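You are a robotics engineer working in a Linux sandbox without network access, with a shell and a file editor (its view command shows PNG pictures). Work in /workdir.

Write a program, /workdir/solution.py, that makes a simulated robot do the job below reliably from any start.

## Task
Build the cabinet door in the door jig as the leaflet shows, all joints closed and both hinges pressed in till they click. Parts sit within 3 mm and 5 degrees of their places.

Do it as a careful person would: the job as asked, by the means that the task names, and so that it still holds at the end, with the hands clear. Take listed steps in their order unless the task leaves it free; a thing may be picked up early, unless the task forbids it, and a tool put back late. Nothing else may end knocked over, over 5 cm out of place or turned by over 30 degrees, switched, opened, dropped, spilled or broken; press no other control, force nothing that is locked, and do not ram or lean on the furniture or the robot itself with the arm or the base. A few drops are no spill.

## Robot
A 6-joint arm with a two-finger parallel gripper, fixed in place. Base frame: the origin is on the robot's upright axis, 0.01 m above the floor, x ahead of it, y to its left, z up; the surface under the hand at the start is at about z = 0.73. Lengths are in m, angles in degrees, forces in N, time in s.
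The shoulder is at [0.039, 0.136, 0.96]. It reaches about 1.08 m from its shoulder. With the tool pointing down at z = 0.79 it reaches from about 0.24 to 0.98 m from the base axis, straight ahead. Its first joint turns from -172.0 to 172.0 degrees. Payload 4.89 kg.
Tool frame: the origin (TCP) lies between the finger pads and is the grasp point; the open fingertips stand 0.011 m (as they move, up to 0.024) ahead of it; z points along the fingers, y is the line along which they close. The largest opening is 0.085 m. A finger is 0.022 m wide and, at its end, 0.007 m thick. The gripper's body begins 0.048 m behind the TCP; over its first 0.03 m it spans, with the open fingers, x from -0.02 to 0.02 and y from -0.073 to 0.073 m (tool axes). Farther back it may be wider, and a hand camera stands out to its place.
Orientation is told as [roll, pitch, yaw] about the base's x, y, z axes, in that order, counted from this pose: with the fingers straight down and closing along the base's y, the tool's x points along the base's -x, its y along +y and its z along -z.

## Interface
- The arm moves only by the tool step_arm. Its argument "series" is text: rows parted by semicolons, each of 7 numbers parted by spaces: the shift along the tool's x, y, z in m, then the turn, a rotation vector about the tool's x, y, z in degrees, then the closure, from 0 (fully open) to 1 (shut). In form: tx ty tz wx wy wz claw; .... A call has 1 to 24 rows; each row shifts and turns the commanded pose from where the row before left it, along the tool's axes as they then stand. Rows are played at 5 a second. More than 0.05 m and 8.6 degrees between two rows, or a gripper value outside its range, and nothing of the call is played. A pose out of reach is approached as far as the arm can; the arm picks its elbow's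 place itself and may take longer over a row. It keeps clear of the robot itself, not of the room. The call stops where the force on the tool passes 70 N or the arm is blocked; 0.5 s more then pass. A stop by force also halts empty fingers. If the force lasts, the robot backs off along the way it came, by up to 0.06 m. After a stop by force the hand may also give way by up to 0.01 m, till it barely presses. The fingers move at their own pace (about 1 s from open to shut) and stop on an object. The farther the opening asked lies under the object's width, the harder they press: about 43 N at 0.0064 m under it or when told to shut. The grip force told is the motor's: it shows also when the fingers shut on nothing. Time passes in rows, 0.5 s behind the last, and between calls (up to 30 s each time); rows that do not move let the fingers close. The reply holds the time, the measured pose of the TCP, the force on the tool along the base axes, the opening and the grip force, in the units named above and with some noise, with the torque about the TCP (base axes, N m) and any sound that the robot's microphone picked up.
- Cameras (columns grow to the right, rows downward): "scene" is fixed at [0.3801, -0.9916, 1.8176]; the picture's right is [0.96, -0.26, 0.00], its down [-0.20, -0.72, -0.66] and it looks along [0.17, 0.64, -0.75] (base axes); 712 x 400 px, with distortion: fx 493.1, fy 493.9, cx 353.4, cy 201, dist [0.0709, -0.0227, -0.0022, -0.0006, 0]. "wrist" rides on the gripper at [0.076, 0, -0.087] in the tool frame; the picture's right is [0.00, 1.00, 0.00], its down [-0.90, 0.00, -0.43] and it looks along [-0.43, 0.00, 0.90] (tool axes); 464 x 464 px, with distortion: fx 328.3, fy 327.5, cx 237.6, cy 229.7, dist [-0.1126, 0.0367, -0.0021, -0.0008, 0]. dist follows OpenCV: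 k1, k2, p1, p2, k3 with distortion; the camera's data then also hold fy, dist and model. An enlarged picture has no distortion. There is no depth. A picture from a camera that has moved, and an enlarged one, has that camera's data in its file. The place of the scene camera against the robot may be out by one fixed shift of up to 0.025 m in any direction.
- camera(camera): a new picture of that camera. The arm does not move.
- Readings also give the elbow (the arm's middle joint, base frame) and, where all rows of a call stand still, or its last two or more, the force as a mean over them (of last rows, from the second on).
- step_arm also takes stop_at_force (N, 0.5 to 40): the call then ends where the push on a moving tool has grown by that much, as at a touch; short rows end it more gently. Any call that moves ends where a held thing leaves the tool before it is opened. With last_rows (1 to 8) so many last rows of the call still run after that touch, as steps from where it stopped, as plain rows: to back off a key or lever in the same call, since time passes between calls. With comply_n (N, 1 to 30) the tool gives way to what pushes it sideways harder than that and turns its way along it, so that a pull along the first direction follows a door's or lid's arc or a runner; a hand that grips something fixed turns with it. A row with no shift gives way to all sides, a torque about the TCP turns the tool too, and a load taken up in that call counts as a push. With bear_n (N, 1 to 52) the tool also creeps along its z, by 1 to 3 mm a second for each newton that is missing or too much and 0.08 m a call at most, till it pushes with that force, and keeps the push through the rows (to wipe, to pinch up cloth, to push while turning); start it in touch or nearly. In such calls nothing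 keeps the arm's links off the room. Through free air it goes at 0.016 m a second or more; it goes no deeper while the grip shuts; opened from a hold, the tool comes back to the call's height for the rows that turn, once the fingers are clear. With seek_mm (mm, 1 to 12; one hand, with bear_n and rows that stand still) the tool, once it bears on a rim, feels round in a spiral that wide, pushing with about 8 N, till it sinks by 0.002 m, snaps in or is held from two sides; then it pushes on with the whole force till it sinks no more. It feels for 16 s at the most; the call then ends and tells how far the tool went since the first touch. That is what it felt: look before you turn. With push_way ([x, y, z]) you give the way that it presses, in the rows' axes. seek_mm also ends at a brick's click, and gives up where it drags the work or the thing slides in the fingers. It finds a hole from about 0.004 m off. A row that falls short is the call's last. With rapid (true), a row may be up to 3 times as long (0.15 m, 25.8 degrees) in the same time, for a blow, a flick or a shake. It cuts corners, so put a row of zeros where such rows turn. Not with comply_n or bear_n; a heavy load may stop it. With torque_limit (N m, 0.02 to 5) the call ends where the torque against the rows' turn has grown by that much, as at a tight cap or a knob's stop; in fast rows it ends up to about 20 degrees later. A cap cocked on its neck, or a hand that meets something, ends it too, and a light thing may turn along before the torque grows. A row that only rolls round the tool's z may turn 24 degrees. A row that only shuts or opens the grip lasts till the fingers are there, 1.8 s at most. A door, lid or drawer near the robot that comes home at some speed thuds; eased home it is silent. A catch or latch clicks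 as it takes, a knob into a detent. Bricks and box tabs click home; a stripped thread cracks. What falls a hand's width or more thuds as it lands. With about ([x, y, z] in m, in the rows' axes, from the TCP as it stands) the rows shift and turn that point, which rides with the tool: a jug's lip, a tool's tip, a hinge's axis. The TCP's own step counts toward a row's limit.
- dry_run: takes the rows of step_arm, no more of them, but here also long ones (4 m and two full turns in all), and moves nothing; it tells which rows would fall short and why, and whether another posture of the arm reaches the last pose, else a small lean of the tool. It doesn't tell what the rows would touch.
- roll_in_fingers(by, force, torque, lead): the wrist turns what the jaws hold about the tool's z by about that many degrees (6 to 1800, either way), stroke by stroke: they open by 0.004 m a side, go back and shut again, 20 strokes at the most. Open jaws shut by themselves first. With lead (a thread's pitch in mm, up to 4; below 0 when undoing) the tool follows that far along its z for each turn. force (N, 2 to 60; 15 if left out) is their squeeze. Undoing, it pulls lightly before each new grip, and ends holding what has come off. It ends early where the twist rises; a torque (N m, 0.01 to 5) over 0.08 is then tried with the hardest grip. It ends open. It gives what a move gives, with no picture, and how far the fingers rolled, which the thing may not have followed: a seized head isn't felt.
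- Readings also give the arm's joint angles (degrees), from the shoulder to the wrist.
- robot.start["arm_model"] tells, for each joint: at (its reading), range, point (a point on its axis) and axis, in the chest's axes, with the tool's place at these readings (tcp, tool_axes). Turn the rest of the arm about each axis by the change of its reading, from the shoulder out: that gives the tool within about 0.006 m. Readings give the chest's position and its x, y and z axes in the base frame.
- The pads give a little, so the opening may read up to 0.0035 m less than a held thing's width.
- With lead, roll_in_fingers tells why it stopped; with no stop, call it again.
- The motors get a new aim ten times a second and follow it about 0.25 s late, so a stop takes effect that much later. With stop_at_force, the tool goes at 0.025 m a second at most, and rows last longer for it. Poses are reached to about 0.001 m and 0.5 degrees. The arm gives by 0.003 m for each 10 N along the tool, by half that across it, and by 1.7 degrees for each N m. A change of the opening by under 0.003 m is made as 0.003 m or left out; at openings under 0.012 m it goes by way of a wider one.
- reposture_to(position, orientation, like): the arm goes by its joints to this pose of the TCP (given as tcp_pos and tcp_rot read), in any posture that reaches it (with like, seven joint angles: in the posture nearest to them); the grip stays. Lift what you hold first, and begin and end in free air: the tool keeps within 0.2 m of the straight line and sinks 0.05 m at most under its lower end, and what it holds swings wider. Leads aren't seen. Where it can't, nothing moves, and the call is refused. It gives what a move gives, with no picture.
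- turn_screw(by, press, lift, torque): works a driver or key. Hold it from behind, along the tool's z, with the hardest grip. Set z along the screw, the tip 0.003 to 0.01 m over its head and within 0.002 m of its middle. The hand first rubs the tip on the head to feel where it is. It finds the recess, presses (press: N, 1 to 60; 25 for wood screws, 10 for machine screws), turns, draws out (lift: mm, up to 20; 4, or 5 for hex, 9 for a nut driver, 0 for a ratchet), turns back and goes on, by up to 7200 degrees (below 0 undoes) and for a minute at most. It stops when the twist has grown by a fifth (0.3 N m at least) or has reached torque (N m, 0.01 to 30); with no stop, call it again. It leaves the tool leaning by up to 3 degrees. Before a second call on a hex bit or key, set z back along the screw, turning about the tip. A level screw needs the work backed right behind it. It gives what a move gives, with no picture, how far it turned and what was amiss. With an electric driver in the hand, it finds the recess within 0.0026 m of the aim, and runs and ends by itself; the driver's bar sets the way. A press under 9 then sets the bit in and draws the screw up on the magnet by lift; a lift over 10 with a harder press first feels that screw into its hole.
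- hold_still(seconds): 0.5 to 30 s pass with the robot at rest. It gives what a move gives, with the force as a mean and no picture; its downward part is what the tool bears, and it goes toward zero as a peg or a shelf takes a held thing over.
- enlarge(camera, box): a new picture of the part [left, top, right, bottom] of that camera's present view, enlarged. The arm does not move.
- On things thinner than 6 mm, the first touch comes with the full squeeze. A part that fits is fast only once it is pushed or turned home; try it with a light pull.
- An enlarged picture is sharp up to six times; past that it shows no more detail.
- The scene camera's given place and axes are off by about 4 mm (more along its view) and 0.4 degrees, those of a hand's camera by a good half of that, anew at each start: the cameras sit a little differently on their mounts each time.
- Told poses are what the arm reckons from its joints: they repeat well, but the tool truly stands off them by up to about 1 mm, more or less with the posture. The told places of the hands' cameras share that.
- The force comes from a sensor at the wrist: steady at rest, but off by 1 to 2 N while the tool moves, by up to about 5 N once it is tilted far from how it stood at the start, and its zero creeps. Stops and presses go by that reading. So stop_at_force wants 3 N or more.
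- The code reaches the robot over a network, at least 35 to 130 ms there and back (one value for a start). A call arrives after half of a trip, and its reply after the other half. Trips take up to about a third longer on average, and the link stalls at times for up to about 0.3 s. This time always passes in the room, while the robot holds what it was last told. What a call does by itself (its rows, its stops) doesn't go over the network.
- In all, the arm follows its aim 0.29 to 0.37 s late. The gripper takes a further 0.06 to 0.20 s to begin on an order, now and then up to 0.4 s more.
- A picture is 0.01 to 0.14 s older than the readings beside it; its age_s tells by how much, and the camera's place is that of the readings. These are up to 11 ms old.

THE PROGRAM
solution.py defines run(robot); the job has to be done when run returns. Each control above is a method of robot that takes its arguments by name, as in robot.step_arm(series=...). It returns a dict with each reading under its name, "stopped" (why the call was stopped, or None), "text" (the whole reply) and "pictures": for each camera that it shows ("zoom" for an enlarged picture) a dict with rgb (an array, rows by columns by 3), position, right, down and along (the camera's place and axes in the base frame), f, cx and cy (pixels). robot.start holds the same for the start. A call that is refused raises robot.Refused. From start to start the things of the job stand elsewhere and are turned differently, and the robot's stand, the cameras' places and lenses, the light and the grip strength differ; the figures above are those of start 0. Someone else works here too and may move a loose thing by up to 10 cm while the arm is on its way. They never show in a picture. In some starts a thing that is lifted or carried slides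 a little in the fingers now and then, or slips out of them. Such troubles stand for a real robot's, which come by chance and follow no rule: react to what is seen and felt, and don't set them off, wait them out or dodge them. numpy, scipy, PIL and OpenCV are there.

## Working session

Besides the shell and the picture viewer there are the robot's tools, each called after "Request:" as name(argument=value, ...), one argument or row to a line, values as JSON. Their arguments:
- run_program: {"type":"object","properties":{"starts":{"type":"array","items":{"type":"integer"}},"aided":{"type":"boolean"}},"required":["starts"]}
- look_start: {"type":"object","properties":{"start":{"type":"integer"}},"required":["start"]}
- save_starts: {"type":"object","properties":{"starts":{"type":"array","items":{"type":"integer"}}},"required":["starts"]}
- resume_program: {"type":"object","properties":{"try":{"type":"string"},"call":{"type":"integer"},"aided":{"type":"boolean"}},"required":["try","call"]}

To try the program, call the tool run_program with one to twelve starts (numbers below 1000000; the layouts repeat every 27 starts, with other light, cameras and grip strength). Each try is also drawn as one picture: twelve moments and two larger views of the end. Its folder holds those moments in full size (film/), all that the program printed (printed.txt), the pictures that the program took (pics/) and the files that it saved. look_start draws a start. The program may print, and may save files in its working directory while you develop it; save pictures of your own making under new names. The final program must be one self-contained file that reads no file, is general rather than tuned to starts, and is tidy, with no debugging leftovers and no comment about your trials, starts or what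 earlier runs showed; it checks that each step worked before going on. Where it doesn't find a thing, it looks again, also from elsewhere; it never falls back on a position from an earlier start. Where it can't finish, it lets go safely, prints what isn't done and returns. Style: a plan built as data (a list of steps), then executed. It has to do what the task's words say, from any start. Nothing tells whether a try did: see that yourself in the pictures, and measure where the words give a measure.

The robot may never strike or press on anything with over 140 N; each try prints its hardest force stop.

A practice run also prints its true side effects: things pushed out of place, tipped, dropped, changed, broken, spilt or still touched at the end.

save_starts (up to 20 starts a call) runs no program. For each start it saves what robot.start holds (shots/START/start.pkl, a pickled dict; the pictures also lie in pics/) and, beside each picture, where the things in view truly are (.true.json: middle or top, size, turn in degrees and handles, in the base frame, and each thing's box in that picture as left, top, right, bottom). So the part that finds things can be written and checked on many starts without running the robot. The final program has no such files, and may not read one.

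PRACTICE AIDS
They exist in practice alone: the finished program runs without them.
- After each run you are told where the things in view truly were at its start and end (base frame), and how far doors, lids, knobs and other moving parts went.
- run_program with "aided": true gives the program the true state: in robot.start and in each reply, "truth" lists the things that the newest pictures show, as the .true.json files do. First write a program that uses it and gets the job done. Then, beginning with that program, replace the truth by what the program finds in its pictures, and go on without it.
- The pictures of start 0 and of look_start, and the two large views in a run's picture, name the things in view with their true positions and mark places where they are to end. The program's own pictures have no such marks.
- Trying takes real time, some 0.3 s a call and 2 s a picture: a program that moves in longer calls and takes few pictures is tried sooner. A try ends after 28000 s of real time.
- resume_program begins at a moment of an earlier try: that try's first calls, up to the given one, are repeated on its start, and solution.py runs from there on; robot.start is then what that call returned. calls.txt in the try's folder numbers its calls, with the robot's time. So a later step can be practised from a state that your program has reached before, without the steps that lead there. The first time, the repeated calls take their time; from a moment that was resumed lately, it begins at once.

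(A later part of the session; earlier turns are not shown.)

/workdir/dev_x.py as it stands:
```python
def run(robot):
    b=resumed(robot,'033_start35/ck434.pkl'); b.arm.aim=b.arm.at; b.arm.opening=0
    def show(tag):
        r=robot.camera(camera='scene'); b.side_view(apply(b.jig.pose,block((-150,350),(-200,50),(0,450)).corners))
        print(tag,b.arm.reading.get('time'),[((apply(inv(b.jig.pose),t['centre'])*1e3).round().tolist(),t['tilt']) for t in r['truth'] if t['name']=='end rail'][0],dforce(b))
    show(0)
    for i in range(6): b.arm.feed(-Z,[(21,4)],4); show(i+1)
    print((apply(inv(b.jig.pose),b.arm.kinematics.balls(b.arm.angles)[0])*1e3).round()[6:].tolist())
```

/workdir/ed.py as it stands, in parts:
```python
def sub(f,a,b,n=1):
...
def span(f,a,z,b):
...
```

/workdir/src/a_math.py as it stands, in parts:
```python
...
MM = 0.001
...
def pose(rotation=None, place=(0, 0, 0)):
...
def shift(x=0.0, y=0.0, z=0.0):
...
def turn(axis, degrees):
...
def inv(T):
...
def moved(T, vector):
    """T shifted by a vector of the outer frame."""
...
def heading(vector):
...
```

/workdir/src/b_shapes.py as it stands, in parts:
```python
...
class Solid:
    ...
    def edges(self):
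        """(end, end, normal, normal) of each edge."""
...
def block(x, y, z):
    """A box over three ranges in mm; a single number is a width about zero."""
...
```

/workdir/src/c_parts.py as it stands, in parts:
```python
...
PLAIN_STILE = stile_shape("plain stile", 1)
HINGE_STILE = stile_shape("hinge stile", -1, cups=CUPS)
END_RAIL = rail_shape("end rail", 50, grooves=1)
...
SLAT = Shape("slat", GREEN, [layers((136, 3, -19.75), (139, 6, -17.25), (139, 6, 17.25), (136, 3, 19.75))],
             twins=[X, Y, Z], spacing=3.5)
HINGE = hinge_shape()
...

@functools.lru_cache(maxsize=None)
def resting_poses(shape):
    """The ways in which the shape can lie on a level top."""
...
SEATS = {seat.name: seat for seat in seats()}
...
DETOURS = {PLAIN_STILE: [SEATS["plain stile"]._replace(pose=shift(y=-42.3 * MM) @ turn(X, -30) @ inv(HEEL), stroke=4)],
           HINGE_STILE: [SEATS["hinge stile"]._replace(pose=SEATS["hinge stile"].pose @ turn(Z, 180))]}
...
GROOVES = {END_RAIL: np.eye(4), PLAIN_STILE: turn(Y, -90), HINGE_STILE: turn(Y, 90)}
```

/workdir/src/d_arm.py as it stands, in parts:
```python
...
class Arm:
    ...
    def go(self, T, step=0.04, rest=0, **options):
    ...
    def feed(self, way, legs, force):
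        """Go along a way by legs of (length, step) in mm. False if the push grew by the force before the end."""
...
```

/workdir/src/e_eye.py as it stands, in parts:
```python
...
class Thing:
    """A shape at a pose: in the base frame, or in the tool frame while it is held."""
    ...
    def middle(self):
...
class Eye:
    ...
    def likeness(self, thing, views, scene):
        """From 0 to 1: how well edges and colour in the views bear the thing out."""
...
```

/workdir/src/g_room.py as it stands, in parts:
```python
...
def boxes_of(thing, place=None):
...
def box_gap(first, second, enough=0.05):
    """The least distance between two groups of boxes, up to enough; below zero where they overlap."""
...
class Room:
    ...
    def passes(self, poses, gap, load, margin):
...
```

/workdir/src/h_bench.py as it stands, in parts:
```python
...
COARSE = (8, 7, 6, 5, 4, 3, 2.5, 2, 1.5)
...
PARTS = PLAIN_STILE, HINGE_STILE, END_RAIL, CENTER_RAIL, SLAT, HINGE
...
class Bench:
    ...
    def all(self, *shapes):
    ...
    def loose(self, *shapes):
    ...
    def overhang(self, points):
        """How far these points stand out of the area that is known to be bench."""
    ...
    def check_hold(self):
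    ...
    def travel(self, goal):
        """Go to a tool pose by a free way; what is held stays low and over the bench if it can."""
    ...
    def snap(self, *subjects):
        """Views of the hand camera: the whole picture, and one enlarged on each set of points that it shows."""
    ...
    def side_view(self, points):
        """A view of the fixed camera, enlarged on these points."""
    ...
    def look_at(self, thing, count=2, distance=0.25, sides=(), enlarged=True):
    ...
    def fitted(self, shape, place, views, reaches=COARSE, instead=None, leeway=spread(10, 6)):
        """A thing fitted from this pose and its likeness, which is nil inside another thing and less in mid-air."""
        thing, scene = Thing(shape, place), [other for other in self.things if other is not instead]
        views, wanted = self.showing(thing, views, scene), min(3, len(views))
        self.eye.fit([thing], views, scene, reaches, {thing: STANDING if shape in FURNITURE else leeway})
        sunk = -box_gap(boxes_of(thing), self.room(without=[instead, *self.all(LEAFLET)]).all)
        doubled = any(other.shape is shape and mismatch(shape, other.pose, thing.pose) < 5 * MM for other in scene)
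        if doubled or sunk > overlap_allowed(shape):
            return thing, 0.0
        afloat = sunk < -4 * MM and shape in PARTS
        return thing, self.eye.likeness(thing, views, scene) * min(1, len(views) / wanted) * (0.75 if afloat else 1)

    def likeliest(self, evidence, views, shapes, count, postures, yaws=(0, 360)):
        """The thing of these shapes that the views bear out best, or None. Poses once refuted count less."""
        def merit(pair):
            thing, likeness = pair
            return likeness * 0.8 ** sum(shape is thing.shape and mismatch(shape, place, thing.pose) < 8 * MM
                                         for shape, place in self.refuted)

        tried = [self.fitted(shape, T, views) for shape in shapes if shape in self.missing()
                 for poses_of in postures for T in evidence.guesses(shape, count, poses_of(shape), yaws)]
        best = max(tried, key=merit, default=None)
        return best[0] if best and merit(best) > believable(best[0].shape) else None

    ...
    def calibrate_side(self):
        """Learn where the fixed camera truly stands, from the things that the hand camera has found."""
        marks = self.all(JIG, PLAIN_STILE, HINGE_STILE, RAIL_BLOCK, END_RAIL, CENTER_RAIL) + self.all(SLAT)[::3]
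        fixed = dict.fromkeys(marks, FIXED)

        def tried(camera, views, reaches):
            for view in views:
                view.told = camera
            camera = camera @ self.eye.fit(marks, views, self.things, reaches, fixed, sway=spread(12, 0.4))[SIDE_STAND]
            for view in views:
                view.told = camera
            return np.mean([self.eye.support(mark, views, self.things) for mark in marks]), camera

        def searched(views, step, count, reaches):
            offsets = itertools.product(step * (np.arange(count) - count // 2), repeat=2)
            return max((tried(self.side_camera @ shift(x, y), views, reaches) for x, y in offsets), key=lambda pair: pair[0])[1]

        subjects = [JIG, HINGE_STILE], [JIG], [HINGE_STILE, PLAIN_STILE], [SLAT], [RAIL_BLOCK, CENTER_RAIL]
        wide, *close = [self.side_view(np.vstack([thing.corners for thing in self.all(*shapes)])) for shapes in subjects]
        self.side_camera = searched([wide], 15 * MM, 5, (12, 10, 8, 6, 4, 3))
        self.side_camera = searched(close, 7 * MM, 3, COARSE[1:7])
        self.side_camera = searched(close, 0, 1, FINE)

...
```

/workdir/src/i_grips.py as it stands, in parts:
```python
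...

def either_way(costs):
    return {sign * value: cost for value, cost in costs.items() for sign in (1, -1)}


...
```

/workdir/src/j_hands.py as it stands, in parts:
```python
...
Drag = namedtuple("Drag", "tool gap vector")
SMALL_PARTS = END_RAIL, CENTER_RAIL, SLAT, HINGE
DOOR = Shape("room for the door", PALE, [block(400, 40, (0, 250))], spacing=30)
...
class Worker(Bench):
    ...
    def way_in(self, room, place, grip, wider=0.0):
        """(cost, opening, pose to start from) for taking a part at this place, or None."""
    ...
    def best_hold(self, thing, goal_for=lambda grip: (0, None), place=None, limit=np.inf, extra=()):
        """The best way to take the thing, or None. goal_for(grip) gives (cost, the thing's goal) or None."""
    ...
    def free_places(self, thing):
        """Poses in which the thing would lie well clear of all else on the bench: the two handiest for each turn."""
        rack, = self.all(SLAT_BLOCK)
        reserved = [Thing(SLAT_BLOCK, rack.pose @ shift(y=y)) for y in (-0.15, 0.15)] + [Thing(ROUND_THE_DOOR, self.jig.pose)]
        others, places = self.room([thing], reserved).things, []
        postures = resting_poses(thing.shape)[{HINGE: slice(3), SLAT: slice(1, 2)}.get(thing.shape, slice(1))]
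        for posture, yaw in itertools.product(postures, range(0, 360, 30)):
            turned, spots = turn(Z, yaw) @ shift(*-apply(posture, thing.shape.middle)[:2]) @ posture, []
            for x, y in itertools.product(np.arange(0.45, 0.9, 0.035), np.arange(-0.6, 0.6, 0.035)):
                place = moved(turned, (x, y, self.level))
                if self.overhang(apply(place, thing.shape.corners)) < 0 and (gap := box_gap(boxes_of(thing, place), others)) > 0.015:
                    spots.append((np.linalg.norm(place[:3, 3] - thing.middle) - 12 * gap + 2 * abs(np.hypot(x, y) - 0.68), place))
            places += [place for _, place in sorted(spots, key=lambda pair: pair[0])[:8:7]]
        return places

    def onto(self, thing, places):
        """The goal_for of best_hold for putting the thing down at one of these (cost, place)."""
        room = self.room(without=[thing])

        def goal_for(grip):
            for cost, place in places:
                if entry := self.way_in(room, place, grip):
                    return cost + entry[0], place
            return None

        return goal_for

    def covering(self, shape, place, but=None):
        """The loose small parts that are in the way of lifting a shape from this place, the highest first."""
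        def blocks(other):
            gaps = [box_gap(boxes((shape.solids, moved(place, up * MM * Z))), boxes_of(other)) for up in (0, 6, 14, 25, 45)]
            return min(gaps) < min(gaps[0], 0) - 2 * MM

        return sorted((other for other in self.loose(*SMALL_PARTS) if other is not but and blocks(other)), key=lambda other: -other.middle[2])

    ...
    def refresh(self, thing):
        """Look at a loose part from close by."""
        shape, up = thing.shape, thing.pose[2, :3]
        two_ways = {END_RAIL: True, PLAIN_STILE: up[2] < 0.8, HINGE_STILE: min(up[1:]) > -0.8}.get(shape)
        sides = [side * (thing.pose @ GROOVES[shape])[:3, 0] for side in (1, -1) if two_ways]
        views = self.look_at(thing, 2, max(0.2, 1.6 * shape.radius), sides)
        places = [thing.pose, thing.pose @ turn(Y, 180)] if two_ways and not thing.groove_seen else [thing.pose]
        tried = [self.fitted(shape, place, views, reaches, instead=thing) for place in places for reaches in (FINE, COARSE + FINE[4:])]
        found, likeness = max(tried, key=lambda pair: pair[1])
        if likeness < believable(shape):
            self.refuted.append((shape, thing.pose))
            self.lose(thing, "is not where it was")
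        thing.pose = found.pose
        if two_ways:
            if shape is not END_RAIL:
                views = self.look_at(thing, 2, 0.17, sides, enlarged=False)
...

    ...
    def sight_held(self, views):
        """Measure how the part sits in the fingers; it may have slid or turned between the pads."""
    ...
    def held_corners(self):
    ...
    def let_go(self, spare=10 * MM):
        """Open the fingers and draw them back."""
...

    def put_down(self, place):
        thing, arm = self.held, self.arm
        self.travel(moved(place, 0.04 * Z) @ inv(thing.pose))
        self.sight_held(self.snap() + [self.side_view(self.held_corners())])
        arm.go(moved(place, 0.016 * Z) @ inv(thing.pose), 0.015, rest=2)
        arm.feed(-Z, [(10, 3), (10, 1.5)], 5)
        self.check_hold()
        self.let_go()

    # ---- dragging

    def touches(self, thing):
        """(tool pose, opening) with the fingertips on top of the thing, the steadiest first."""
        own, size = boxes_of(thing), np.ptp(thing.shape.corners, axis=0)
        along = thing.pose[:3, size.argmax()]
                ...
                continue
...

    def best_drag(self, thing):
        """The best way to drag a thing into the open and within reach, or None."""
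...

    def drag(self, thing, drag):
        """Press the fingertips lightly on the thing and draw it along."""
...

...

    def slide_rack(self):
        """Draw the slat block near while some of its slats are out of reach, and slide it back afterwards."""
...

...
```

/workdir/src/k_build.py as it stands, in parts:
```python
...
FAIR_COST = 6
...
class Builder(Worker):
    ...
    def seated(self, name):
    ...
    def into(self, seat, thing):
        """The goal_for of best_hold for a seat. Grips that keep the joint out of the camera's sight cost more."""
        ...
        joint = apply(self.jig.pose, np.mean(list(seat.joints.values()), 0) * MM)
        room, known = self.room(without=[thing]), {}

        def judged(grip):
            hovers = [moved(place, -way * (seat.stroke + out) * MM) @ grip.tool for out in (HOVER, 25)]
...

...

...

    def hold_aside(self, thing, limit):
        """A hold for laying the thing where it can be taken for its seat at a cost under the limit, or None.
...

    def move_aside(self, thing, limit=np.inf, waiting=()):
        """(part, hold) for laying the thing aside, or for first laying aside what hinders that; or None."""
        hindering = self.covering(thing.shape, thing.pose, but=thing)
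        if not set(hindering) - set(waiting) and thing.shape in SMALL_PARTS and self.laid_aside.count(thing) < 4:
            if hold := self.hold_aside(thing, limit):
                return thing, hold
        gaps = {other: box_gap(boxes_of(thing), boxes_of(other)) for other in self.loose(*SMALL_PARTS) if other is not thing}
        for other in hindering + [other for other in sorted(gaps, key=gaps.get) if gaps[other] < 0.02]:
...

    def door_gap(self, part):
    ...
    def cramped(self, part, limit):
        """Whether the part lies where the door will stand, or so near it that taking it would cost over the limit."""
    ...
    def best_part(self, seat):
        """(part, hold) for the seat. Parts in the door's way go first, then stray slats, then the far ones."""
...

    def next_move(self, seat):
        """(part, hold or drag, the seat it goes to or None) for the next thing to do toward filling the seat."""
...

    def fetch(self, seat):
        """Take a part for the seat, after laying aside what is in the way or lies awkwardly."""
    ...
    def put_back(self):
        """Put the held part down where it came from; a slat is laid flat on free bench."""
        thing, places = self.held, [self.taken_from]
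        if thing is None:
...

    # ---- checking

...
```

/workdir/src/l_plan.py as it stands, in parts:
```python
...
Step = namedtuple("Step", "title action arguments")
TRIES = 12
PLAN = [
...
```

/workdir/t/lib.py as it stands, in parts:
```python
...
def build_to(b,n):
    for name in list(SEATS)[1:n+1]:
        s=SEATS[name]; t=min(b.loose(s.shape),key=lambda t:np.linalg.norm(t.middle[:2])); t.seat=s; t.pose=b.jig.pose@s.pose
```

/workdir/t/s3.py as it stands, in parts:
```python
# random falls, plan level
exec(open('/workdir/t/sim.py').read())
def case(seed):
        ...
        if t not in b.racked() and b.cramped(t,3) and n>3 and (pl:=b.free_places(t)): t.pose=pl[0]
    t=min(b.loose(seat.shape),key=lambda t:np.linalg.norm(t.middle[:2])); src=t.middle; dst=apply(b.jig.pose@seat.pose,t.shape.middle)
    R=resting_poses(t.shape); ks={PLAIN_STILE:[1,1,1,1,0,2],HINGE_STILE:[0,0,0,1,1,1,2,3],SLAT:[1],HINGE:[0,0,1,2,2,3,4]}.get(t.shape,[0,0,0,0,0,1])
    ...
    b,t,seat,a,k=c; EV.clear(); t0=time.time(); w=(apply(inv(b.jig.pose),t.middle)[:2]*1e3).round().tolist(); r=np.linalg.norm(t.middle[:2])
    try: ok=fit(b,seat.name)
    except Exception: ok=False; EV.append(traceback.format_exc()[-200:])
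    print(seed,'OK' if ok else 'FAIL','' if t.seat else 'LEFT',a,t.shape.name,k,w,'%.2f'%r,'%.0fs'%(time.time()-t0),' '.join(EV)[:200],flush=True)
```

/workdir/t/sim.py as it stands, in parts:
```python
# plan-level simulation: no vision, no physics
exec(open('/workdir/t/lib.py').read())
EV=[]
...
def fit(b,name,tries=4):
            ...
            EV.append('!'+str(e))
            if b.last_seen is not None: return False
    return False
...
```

```bash
cd /workdir && cat > /tmp/e.py <<'EOF'
from ed import *
sub('h','searched(close, 7 * MM, 3, COARSE[1:7])','searched(close, 6 * MM, 5, COARSE[1:7])')
# cups
span('h','        """A thing fitted from this pose','        thing, scene = Thing','''        """A thing fitted from this pose, and its likeness.

        That is nil inside another thing. It counts less in mid-air, and for a hinge stile that hides its cups.
        """
''')
span('h','        afloat = sunk','    def likeliest','''        afloat = sunk < -4 * MM and shape in PARTS
        blank = shape is HINGE_STILE and thing.pose[2, 1] > 0.5
        return thing, self.eye.likeness(thing, views, scene) * min(1, len(views) / wanted) * 0.75 ** afloat * 0.8 ** blank

''')
span('j','        shape, up = thing.shape, thing.pose[2, :3]','        tried = [self.fitted','''        shape, up = thing.shape, thing.pose[2, :3]
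        two_ways = {END_RAIL: True, PLAIN_STILE: up[2] < 0.8, HINGE_STILE: up[1] > -0.8}.get(shape)
        sides = [side * (thing.pose @ GROOVES[shape])[:3, 0] for side in (1, -1) if two_ways]
        if two_ways and abs(sides[0][2]) > 0.8:
            sides = [side * thing.pose[:3, 1] for side in (1, -1)]
        views = self.look_at(thing, 2, max(0.2, 1.6 * shape.radius), sides)
        axes = [Y] * bool(two_ways and not thing.groove_seen) + [X, Z] * (shape is HINGE_STILE)
        places = [thing.pose] + [thing.pose @ turn(axis, 180) for axis in axes]
''')
sub('j','''        if two_ways:
            if shape is not END_RAIL:''','''        if two_ways and (shape is not HINGE_STILE or thing.pose[2, 1] > 0.5):
            if shape is not END_RAIL:''')
# placing
sub('c','''@functools.lru_cache(maxsize=None)
def fallen_poses''','''def tippings(shape, place):
    """A lying pose, then the poses from which a board falls into it: raised about either of its long edges."""
    size, down = np.ptp(shape.corners, axis=0), -place[2, :3]
    long = np.eye(3)[size.argmax()]
    yield place
    for side in (1, -1) if shape is not HINGE and abs(down[1]) > 0.9 else ():
        edge = shift(*(down + side * np.cross(long, down)) * size / 2)
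        yield place @ edge @ turn(long, -55 * side) @ inv(edge)


@functools.lru_cache(maxsize=None)
def fallen_poses''')
sub('j','''        postures = resting_poses(thing.shape)[{HINGE: slice(3), SLAT: slice(1, 2)}.get(thing.shape, slice(1))]
        for posture, yaw in itertools.product(postures, range(0, 360, 30)):''','''        postures = [T for T in resting_poses(thing.shape)[:3] if thing.shape is HINGE or abs(T[2, 1]) > 0.9]
        for posture, yaw in itertools.product(postures, heading(self.jig.pose[:3, 0]) + np.arange(0, 360, 30)):''')
span('j','    def onto(','    def covering(','''    def onto(self, thing, places):
        """The goal_for of best_hold for putting the thing down at the first that will do of these (cost, place)."""
        room = self.room(without=[thing])

        def goal_for(grip):
            for cost, place in places:
                for tipped, release in enumerate(tippings(thing.shape, place)):
                    if entry := self.way_in(room, release, grip):
                        return cost + entry[0] + 2 * bool(tipped), place
            return None

        return remembered(goal_for)

''')
sub('i','''def either_way(''','''def remembered(goal_for):
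    """The same function of a grip, but working each answer out only once."""
    known = {}
    return lambda grip: known[id(grip)] if id(grip) in known else known.setdefault(id(grip), goal_for(grip))


def either_way(''')
span('k','        def goal_for(grip):\n            if id(grip)','    def move_aside','''        return remembered(goal_for)

    def goals(self, thing):
        """The goal_for of each empty seat that the thing fits, and of the detours to it."""
        seats = [seat for seat in SEATS.values() if seat.shape is thing.shape and not self.seated(seat.name)]
        return [self.into(seat, thing) for seat in seats[:2] + DETOURS.get(thing.shape, [])]

    def asides(self, thing, limit=np.inf):
        """The goal_for for laying the thing where it can be taken on at a cost under the limit.

        With no limit, two more follow, each for laying it where the one before can take it.
        """
        goals, places = self.goals(thing), self.free_places(thing)
        for _ in range(1 if limit < np.inf else 3):
            holds = [[self.best_hold(thing, goal_for, place, limit=2 * FAIR_COST) for goal_for in goals] for place in places]
            rated = [(np.mean([hold.cost if hold else 2 * FAIR_COST for hold in row]), place)
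                     for row, place in zip(holds, places) if any(row)]
            goals = [self.onto(thing, sorted((pair for pair in rated if pair[0] < limit), key=lambda pair: pair[0]))]
            yield goals[0]

''')
sub('k','''        room, known = self.room(without=[thing]), {}

        def judged(grip):''','''        room = self.room(without=[thing])

        def goal_for(grip):''')
sub('k','''        if not set(hindering) - set(waiting) and thing.shape in SMALL_PARTS and self.laid_aside.count(thing) < 4:
            if hold := self.hold_aside(thing, limit):
                return thing, hold
        gaps = {other: box_gap(boxes_of(thing), boxes_of(other)) for other in self.loose(*SMALL_PARTS) if other is not thing}''','''        if not set(hindering) - set(waiting) and self.laid_aside.count(thing) < 6 and self.best_hold(thing):
            for goal_for in self.asides(thing, limit):
                if hold := self.best_hold(thing, goal_for):
                    return thing, hold
        gaps = {other: box_gap(boxes_of(thing), boxes_of(other)) for other in self.strays(*SMALL_PARTS) if other is not thing}''')
span('k','    def next_move(','    def fetch(','''    def drag_free(self, thing):
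        """A drag toward where the thing can be taken for its seat or to be laid aside, or None."""
        goals = self.goals(thing) + list(self.asides(thing))
        return self.best_drag(thing, lambda grip: any(goal_for(grip) for goal_for in goals) and (0, None))

    def make_room(self, seat, but):
        """(part, hold or drag) for clearing the door's room of a part, or None."""
        for part in sorted(self.strays(*SMALL_PARTS), key=lambda part: -part.middle[2]):
            in_the_way = self.door_gap(part) < 0
            if part is not but and (in_the_way or part.shape is not seat.shape and self.cramped(part, 3)):
                if move := self.move_aside(part):
                    return move
                trapped = in_the_way or part.shape in (SLAT, HINGE) and self.cramped(part, FAIR_COST)
                if trapped and self.laid_aside.count(part) < 4 and (drag := self.drag_free(part)):
                    return part, drag
        return None

    def next_move(self, seat):
        """(part, hold or drag, the seat it goes to or None) for the next thing to do toward filling the seat."""
        choices = ((*self.best_part(target), target) for target in [seat, *DETOURS.get(seat.shape, ())])
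        part, hold, target = next((choice for choice in choices if choice[1]), (None, None, None))
        if move := self.make_room(seat, but=part):
            return *move, None
        cost = hold.cost if hold else np.inf
        for other in self.strays(seat.shape) if cost > FAIR_COST else ():
            if move := self.move_aside(other, cost - 1.5):
                return *move, None
        if hold:
            return part, hold, target
        for part in self.strays(seat.shape):
            for other in self.covering(part.shape, part.pose, but=part) + [part]:
                if drag := self.drag_free(other):
                    return other, drag, None
        return self.loose(seat.shape)[0], None, None

''')
span('k','        thing, places = self.held, [self.taken_from]','    # ---- checking','''        if thing := self.held:
            places = self.free_places(thing) if thing.shape is SLAT else []
            ending = self.onto(thing, [(0, place) for place in places])(self.grip)
            self.put_down(ending[1] if ending else self.taken_from)

''')
span('j','    def put_down(','    # ---- dragging','''    def put_down(self, place):
        thing, arm, room = self.held, self.arm, self.room()
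        release = next((T for T in tippings(thing.shape, place) if self.way_in(room, T, self.grip)), place)
        self.travel(moved(release, 0.04 * Z) @ inv(thing.pose))
        self.sight_held(self.snap() + [self.side_view(self.held_corners())])
        arm.go(moved(release, 0.016 * Z) @ inv(thing.pose), 0.015, rest=2)
        arm.feed(-Z, [(10, 3), (10, 1.5)], 5)
        self.check_hold()
        self.let_go()
        if release is not place:
            thing.pose = place

''')
span('j','    def best_drag(','    def drag(','''    def best_drag(self, thing, goal_for):
        """The first straight leg of the shortest way to drag a thing to where it is easily taken, or None."""
        room, touches, door = self.room([thing]), list(self.touches(thing)), Thing(DOOR, self.jig.pose)
        grid = 0.015 * turn(Z, heading(thing.pose[:3, np.ptp(thing.shape.corners, axis=0).argmax()]))[:3, :2]
        least = min(box_gap(boxes_of(thing), room.things), 0) - 1.5 * MM
        farthest = max(0, self.overhang(thing.middle[None])) + 0.01

        def fits(vector, gap=least):
            place = moved(thing.pose, vector)
            return box_gap(boxes_of(thing, place), room.things) > gap and self.overhang(thing.middle[None] + vector) < farthest

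        def touch_at(vectors):
            vectors = [*vectors, vectors[0] + 0.04 * Z, vectors[-1] + 0.04 * Z]
            return next(((tool, gap) for tool, gap in touches if room.passes((moved(tool, v) for v in vectors), gap, None, 2 * MM)), None)

        ways, queue = {(0, 0): []}, [(0, 0)]
        for cell in itertools.islice(queue, 900):
            vector = grid @ cell
            if len(ways[cell]) > 1 and fits(vector, 0.015) and self.best_hold(thing, goal_for, moved(thing.pose, vector), 3.5, [door]):
                legs = [np.linspace(np.zeros(3), end, 2 * len(ways[cell])) for end in ways[cell][::-1]]
                return next((Drag(*touch, leg[-1]) for leg in legs if all(map(fits, leg)) and (touch := touch_at(leg))), None)
            for step in (1, 0), (-1, 0), (0, 1), (0, -1), (1, 1), (1, -1), (-1, 1), (-1, -1):
                if (new := (cell[0] + step[0], cell[1] + step[1])) not in ways:
                    ways[new] = ways[cell] + [grid @ new]
                    queue += [new] if fits(grid @ new) and touch_at([grid @ new]) else []
        return None

''')
sub('j','''    def slide_rack(self):''','''    def strays(self, *shapes):
        """The loose parts, less the slats in their block."""
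        racked = self.racked()
        return [part for part in self.loose(*shapes) if part not in racked]

    def slide_rack(self):''')
sub('l','TRIES = 12','TRIES = 20')
sub('t/lib.py',"t=min(b.loose(s.shape),key=lambda t:np.linalg.norm(t.middle[:2]))","t=max(b.loose(s.shape),key=lambda t:np.linalg.norm(t.middle[:2]))")
sub('t/s3.py',"""    try: ok=fit(b,seat.name)
""","""    try:
        for name in [x.name for x in SEATS.values() if x.shape is t.shape and not b.seated(x.name)]:
            if not (ok:=fit(b,name,3)) or t.seat: break
""")
sub('t/s3.py',"t=min(b.loose(seat.shape)","t=max(b.loose(seat.shape)")
sub('t/sim.py',"            if b.last_seen is not None: return False","            if b.last_seen is not None or 'anew' not in str(e): return False")
EOF
PYTHONPATH=. python3 /tmp/e.py; export OMP_NUM_THREADS=1 OPENBLAS_NUM_THREADS=1; (nohup python3 t/s3.py 0 100 > /tmp/mc1.txt 2>&1 &); (nohup python3 t/s3.py 100 200 > /tmp/mc2.txt 2>&1 &); sleep 560; cat /tmp/mc1.txt /tmp/mc2.txt | wc -l; grep -h FAIL /tmp/mc[12].txt | cut -c1-170
```

```text
108
4 FAIL LEFT 12 slat 1 [132.0, 74.0] 0.92 24s ss 0 ss 0 !the slat cannot be gripped as it lies
5 FAIL LEFT 11 cup hinge 3 [-353.0, -59.0] 0.76 31s ch 4 !the cup hinge cannot be gripped as it lies
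6 FAIL LEFT 7 slat 1 [50.0, 105.0] 0.97 33s ss 0 ss 1 ss 0 ss 0 ss 0 ss 0 ss 1 ss 0 ss 0 !the slat cannot be gripped as it lies
9 FAIL LEFT 7 end rail 1 [113.0, -84.0] 0.80 18s er 2 !there is no free way for the arm
10 FAIL LEFT 13 end rail 1 [-221.0, 121.0] 0.99 14s er 3 !there is no free way for the arm
11 FAIL LEFT 2 slat 1 [224.0, 76.0] 0.96 17s ss 1 ss 0 ss 0 !the slat cannot be gripped as it lies
13 FAIL LEFT 15 cup hinge 4 [-256.0, -118.0] 0.69 39s ch 2 !the cup hinge cannot be gripped as it lies
25 FAIL LEFT 8 plain stile 1 [31.0, 132.0] 1.00 6s !the plain stile cannot be gripped as it lies
28 FAIL LEFT 11 cup hinge 3 [-12.0, -100.0] 0.63 32s !the cup hinge cannot be gripped as it lies
31 FAIL LEFT 9 plain stile 2 [-1.0, -103.0] 0.62 9s ch 2 aside ps 8 !there is no free way for the arm
41 FAIL LEFT 11 cup hinge 4 [-382.0, -83.0] 0.75 32s ch 4 !the cup hinge cannot be gripped as it lies
46 FAIL LEFT 8 plain stile 2 [60.0, -74.0] 0.80 4s !the plain stile cannot be gripped as it lies
47 FAIL LEFT 1 cup hinge 3 [-236.0, 89.0] 0.85 43s ch 1 !the cup hinge cannot be gripped as it lies
101 FAIL LEFT 5 slat 1 [65.0, 125.0] 0.97 50s ss 1 ss 0 ss 0 ss 0 ss 1 ss 0 ss 0 !the slat cannot be gripped as it lies
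106 FAIL LEFT 9 plain stile 2 [-44.0, -89.0] 0.63 9s ch 2 aside ps 8 !there is no free way for the arm
118 FAIL LEFT 6 cup hinge 4 [-417.0, -226.0] 0.59 37s !the cup hinge cannot be gripped as it lies
119 FAIL LEFT 7 hinge stile 3 [-11.0, -102.0] 0.75 4s hs 8 !there is no free way for the arm
120 FAIL LEFT 5 plain stile 2 [69.0, -123.0] 0.73 8s er 0 aside !the plain stile cannot be gripped as it lies
124 FAIL LEFT 14 cup hinge 3 [-164.0, -89.0] 0.74 41s ch 1 !the cup hinge cannot be gripped as it lies
125 FAIL LEFT 7 slat 1 [217.0, 71.0] 0.98 19s ss 1 ss 0 ss 0 !the slat cannot be gripped as it lies
137 FAIL LEFT 8 end rail 1 [-430.0, -156.0] 0.80 7s er 2 !there is no free way for the arm
141 FAIL LEFT 6 cup hinge 3 [-408.0, -233.0] 0.58 33s !the cup hinge cannot be gripped as it lies
142 FAIL LEFT 0 plain stile 1 [20.0, -82.0] 0.69 3s !the plain stile cannot be gripped as it lies
146 FAIL LEFT 14 slat 1 [149.0, 149.0] 1.04 27s ss 0 ss 2 ss 0 ss 0 ss 0 ss 1 ss 0 ss 0 !the slat cannot be gripped as it lies
147 FAIL LEFT 0 cup hinge 4 [-225.0, -76.0] 0.68 32s ch 0 !the cup hinge cannot be gripped as it lies
```

```bash
cd /workdir && pkill -f s3.py; ls; wc -l src/*; cat build.sh
```

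```text
bak
build.sh
dev_drop.py
dev_run.py
dev_survey.py
dev_sweep.py
dev_tools.py
dev_x.py
ed.py
ex_base.py
lg.sh
log.txt
mont.py
pc.py
pics
resume.txt
runs
shots
solution.py
src
start0
t
   101 src/a_math.py
   124 src/b_shapes.py
   174 src/c_parts.py
   182 src/d_arm.py
   284 src/e_eye.py
   111 src/f_find.py
   120 src/g_room.py
   370 src/h_bench.py
    60 src/i_grips.py
   333 src/j_hands.py
   407 src/k_build.py
    37 src/l_plan.py
  2303 total
#!/bin/bash
# usage: build.sh            -> final program
#        build.sh dev_x.py   -> sources + dev tools + that run file
cd /workdir
if [ -z "$1" ]; then cat src/*.py > solution.py; else cat src/*.py dev_tools.py "$@" > solution.py; fi
python3 -c "import ast;ast.parse(open('solution.py').read())" && wc -l solution.py
```

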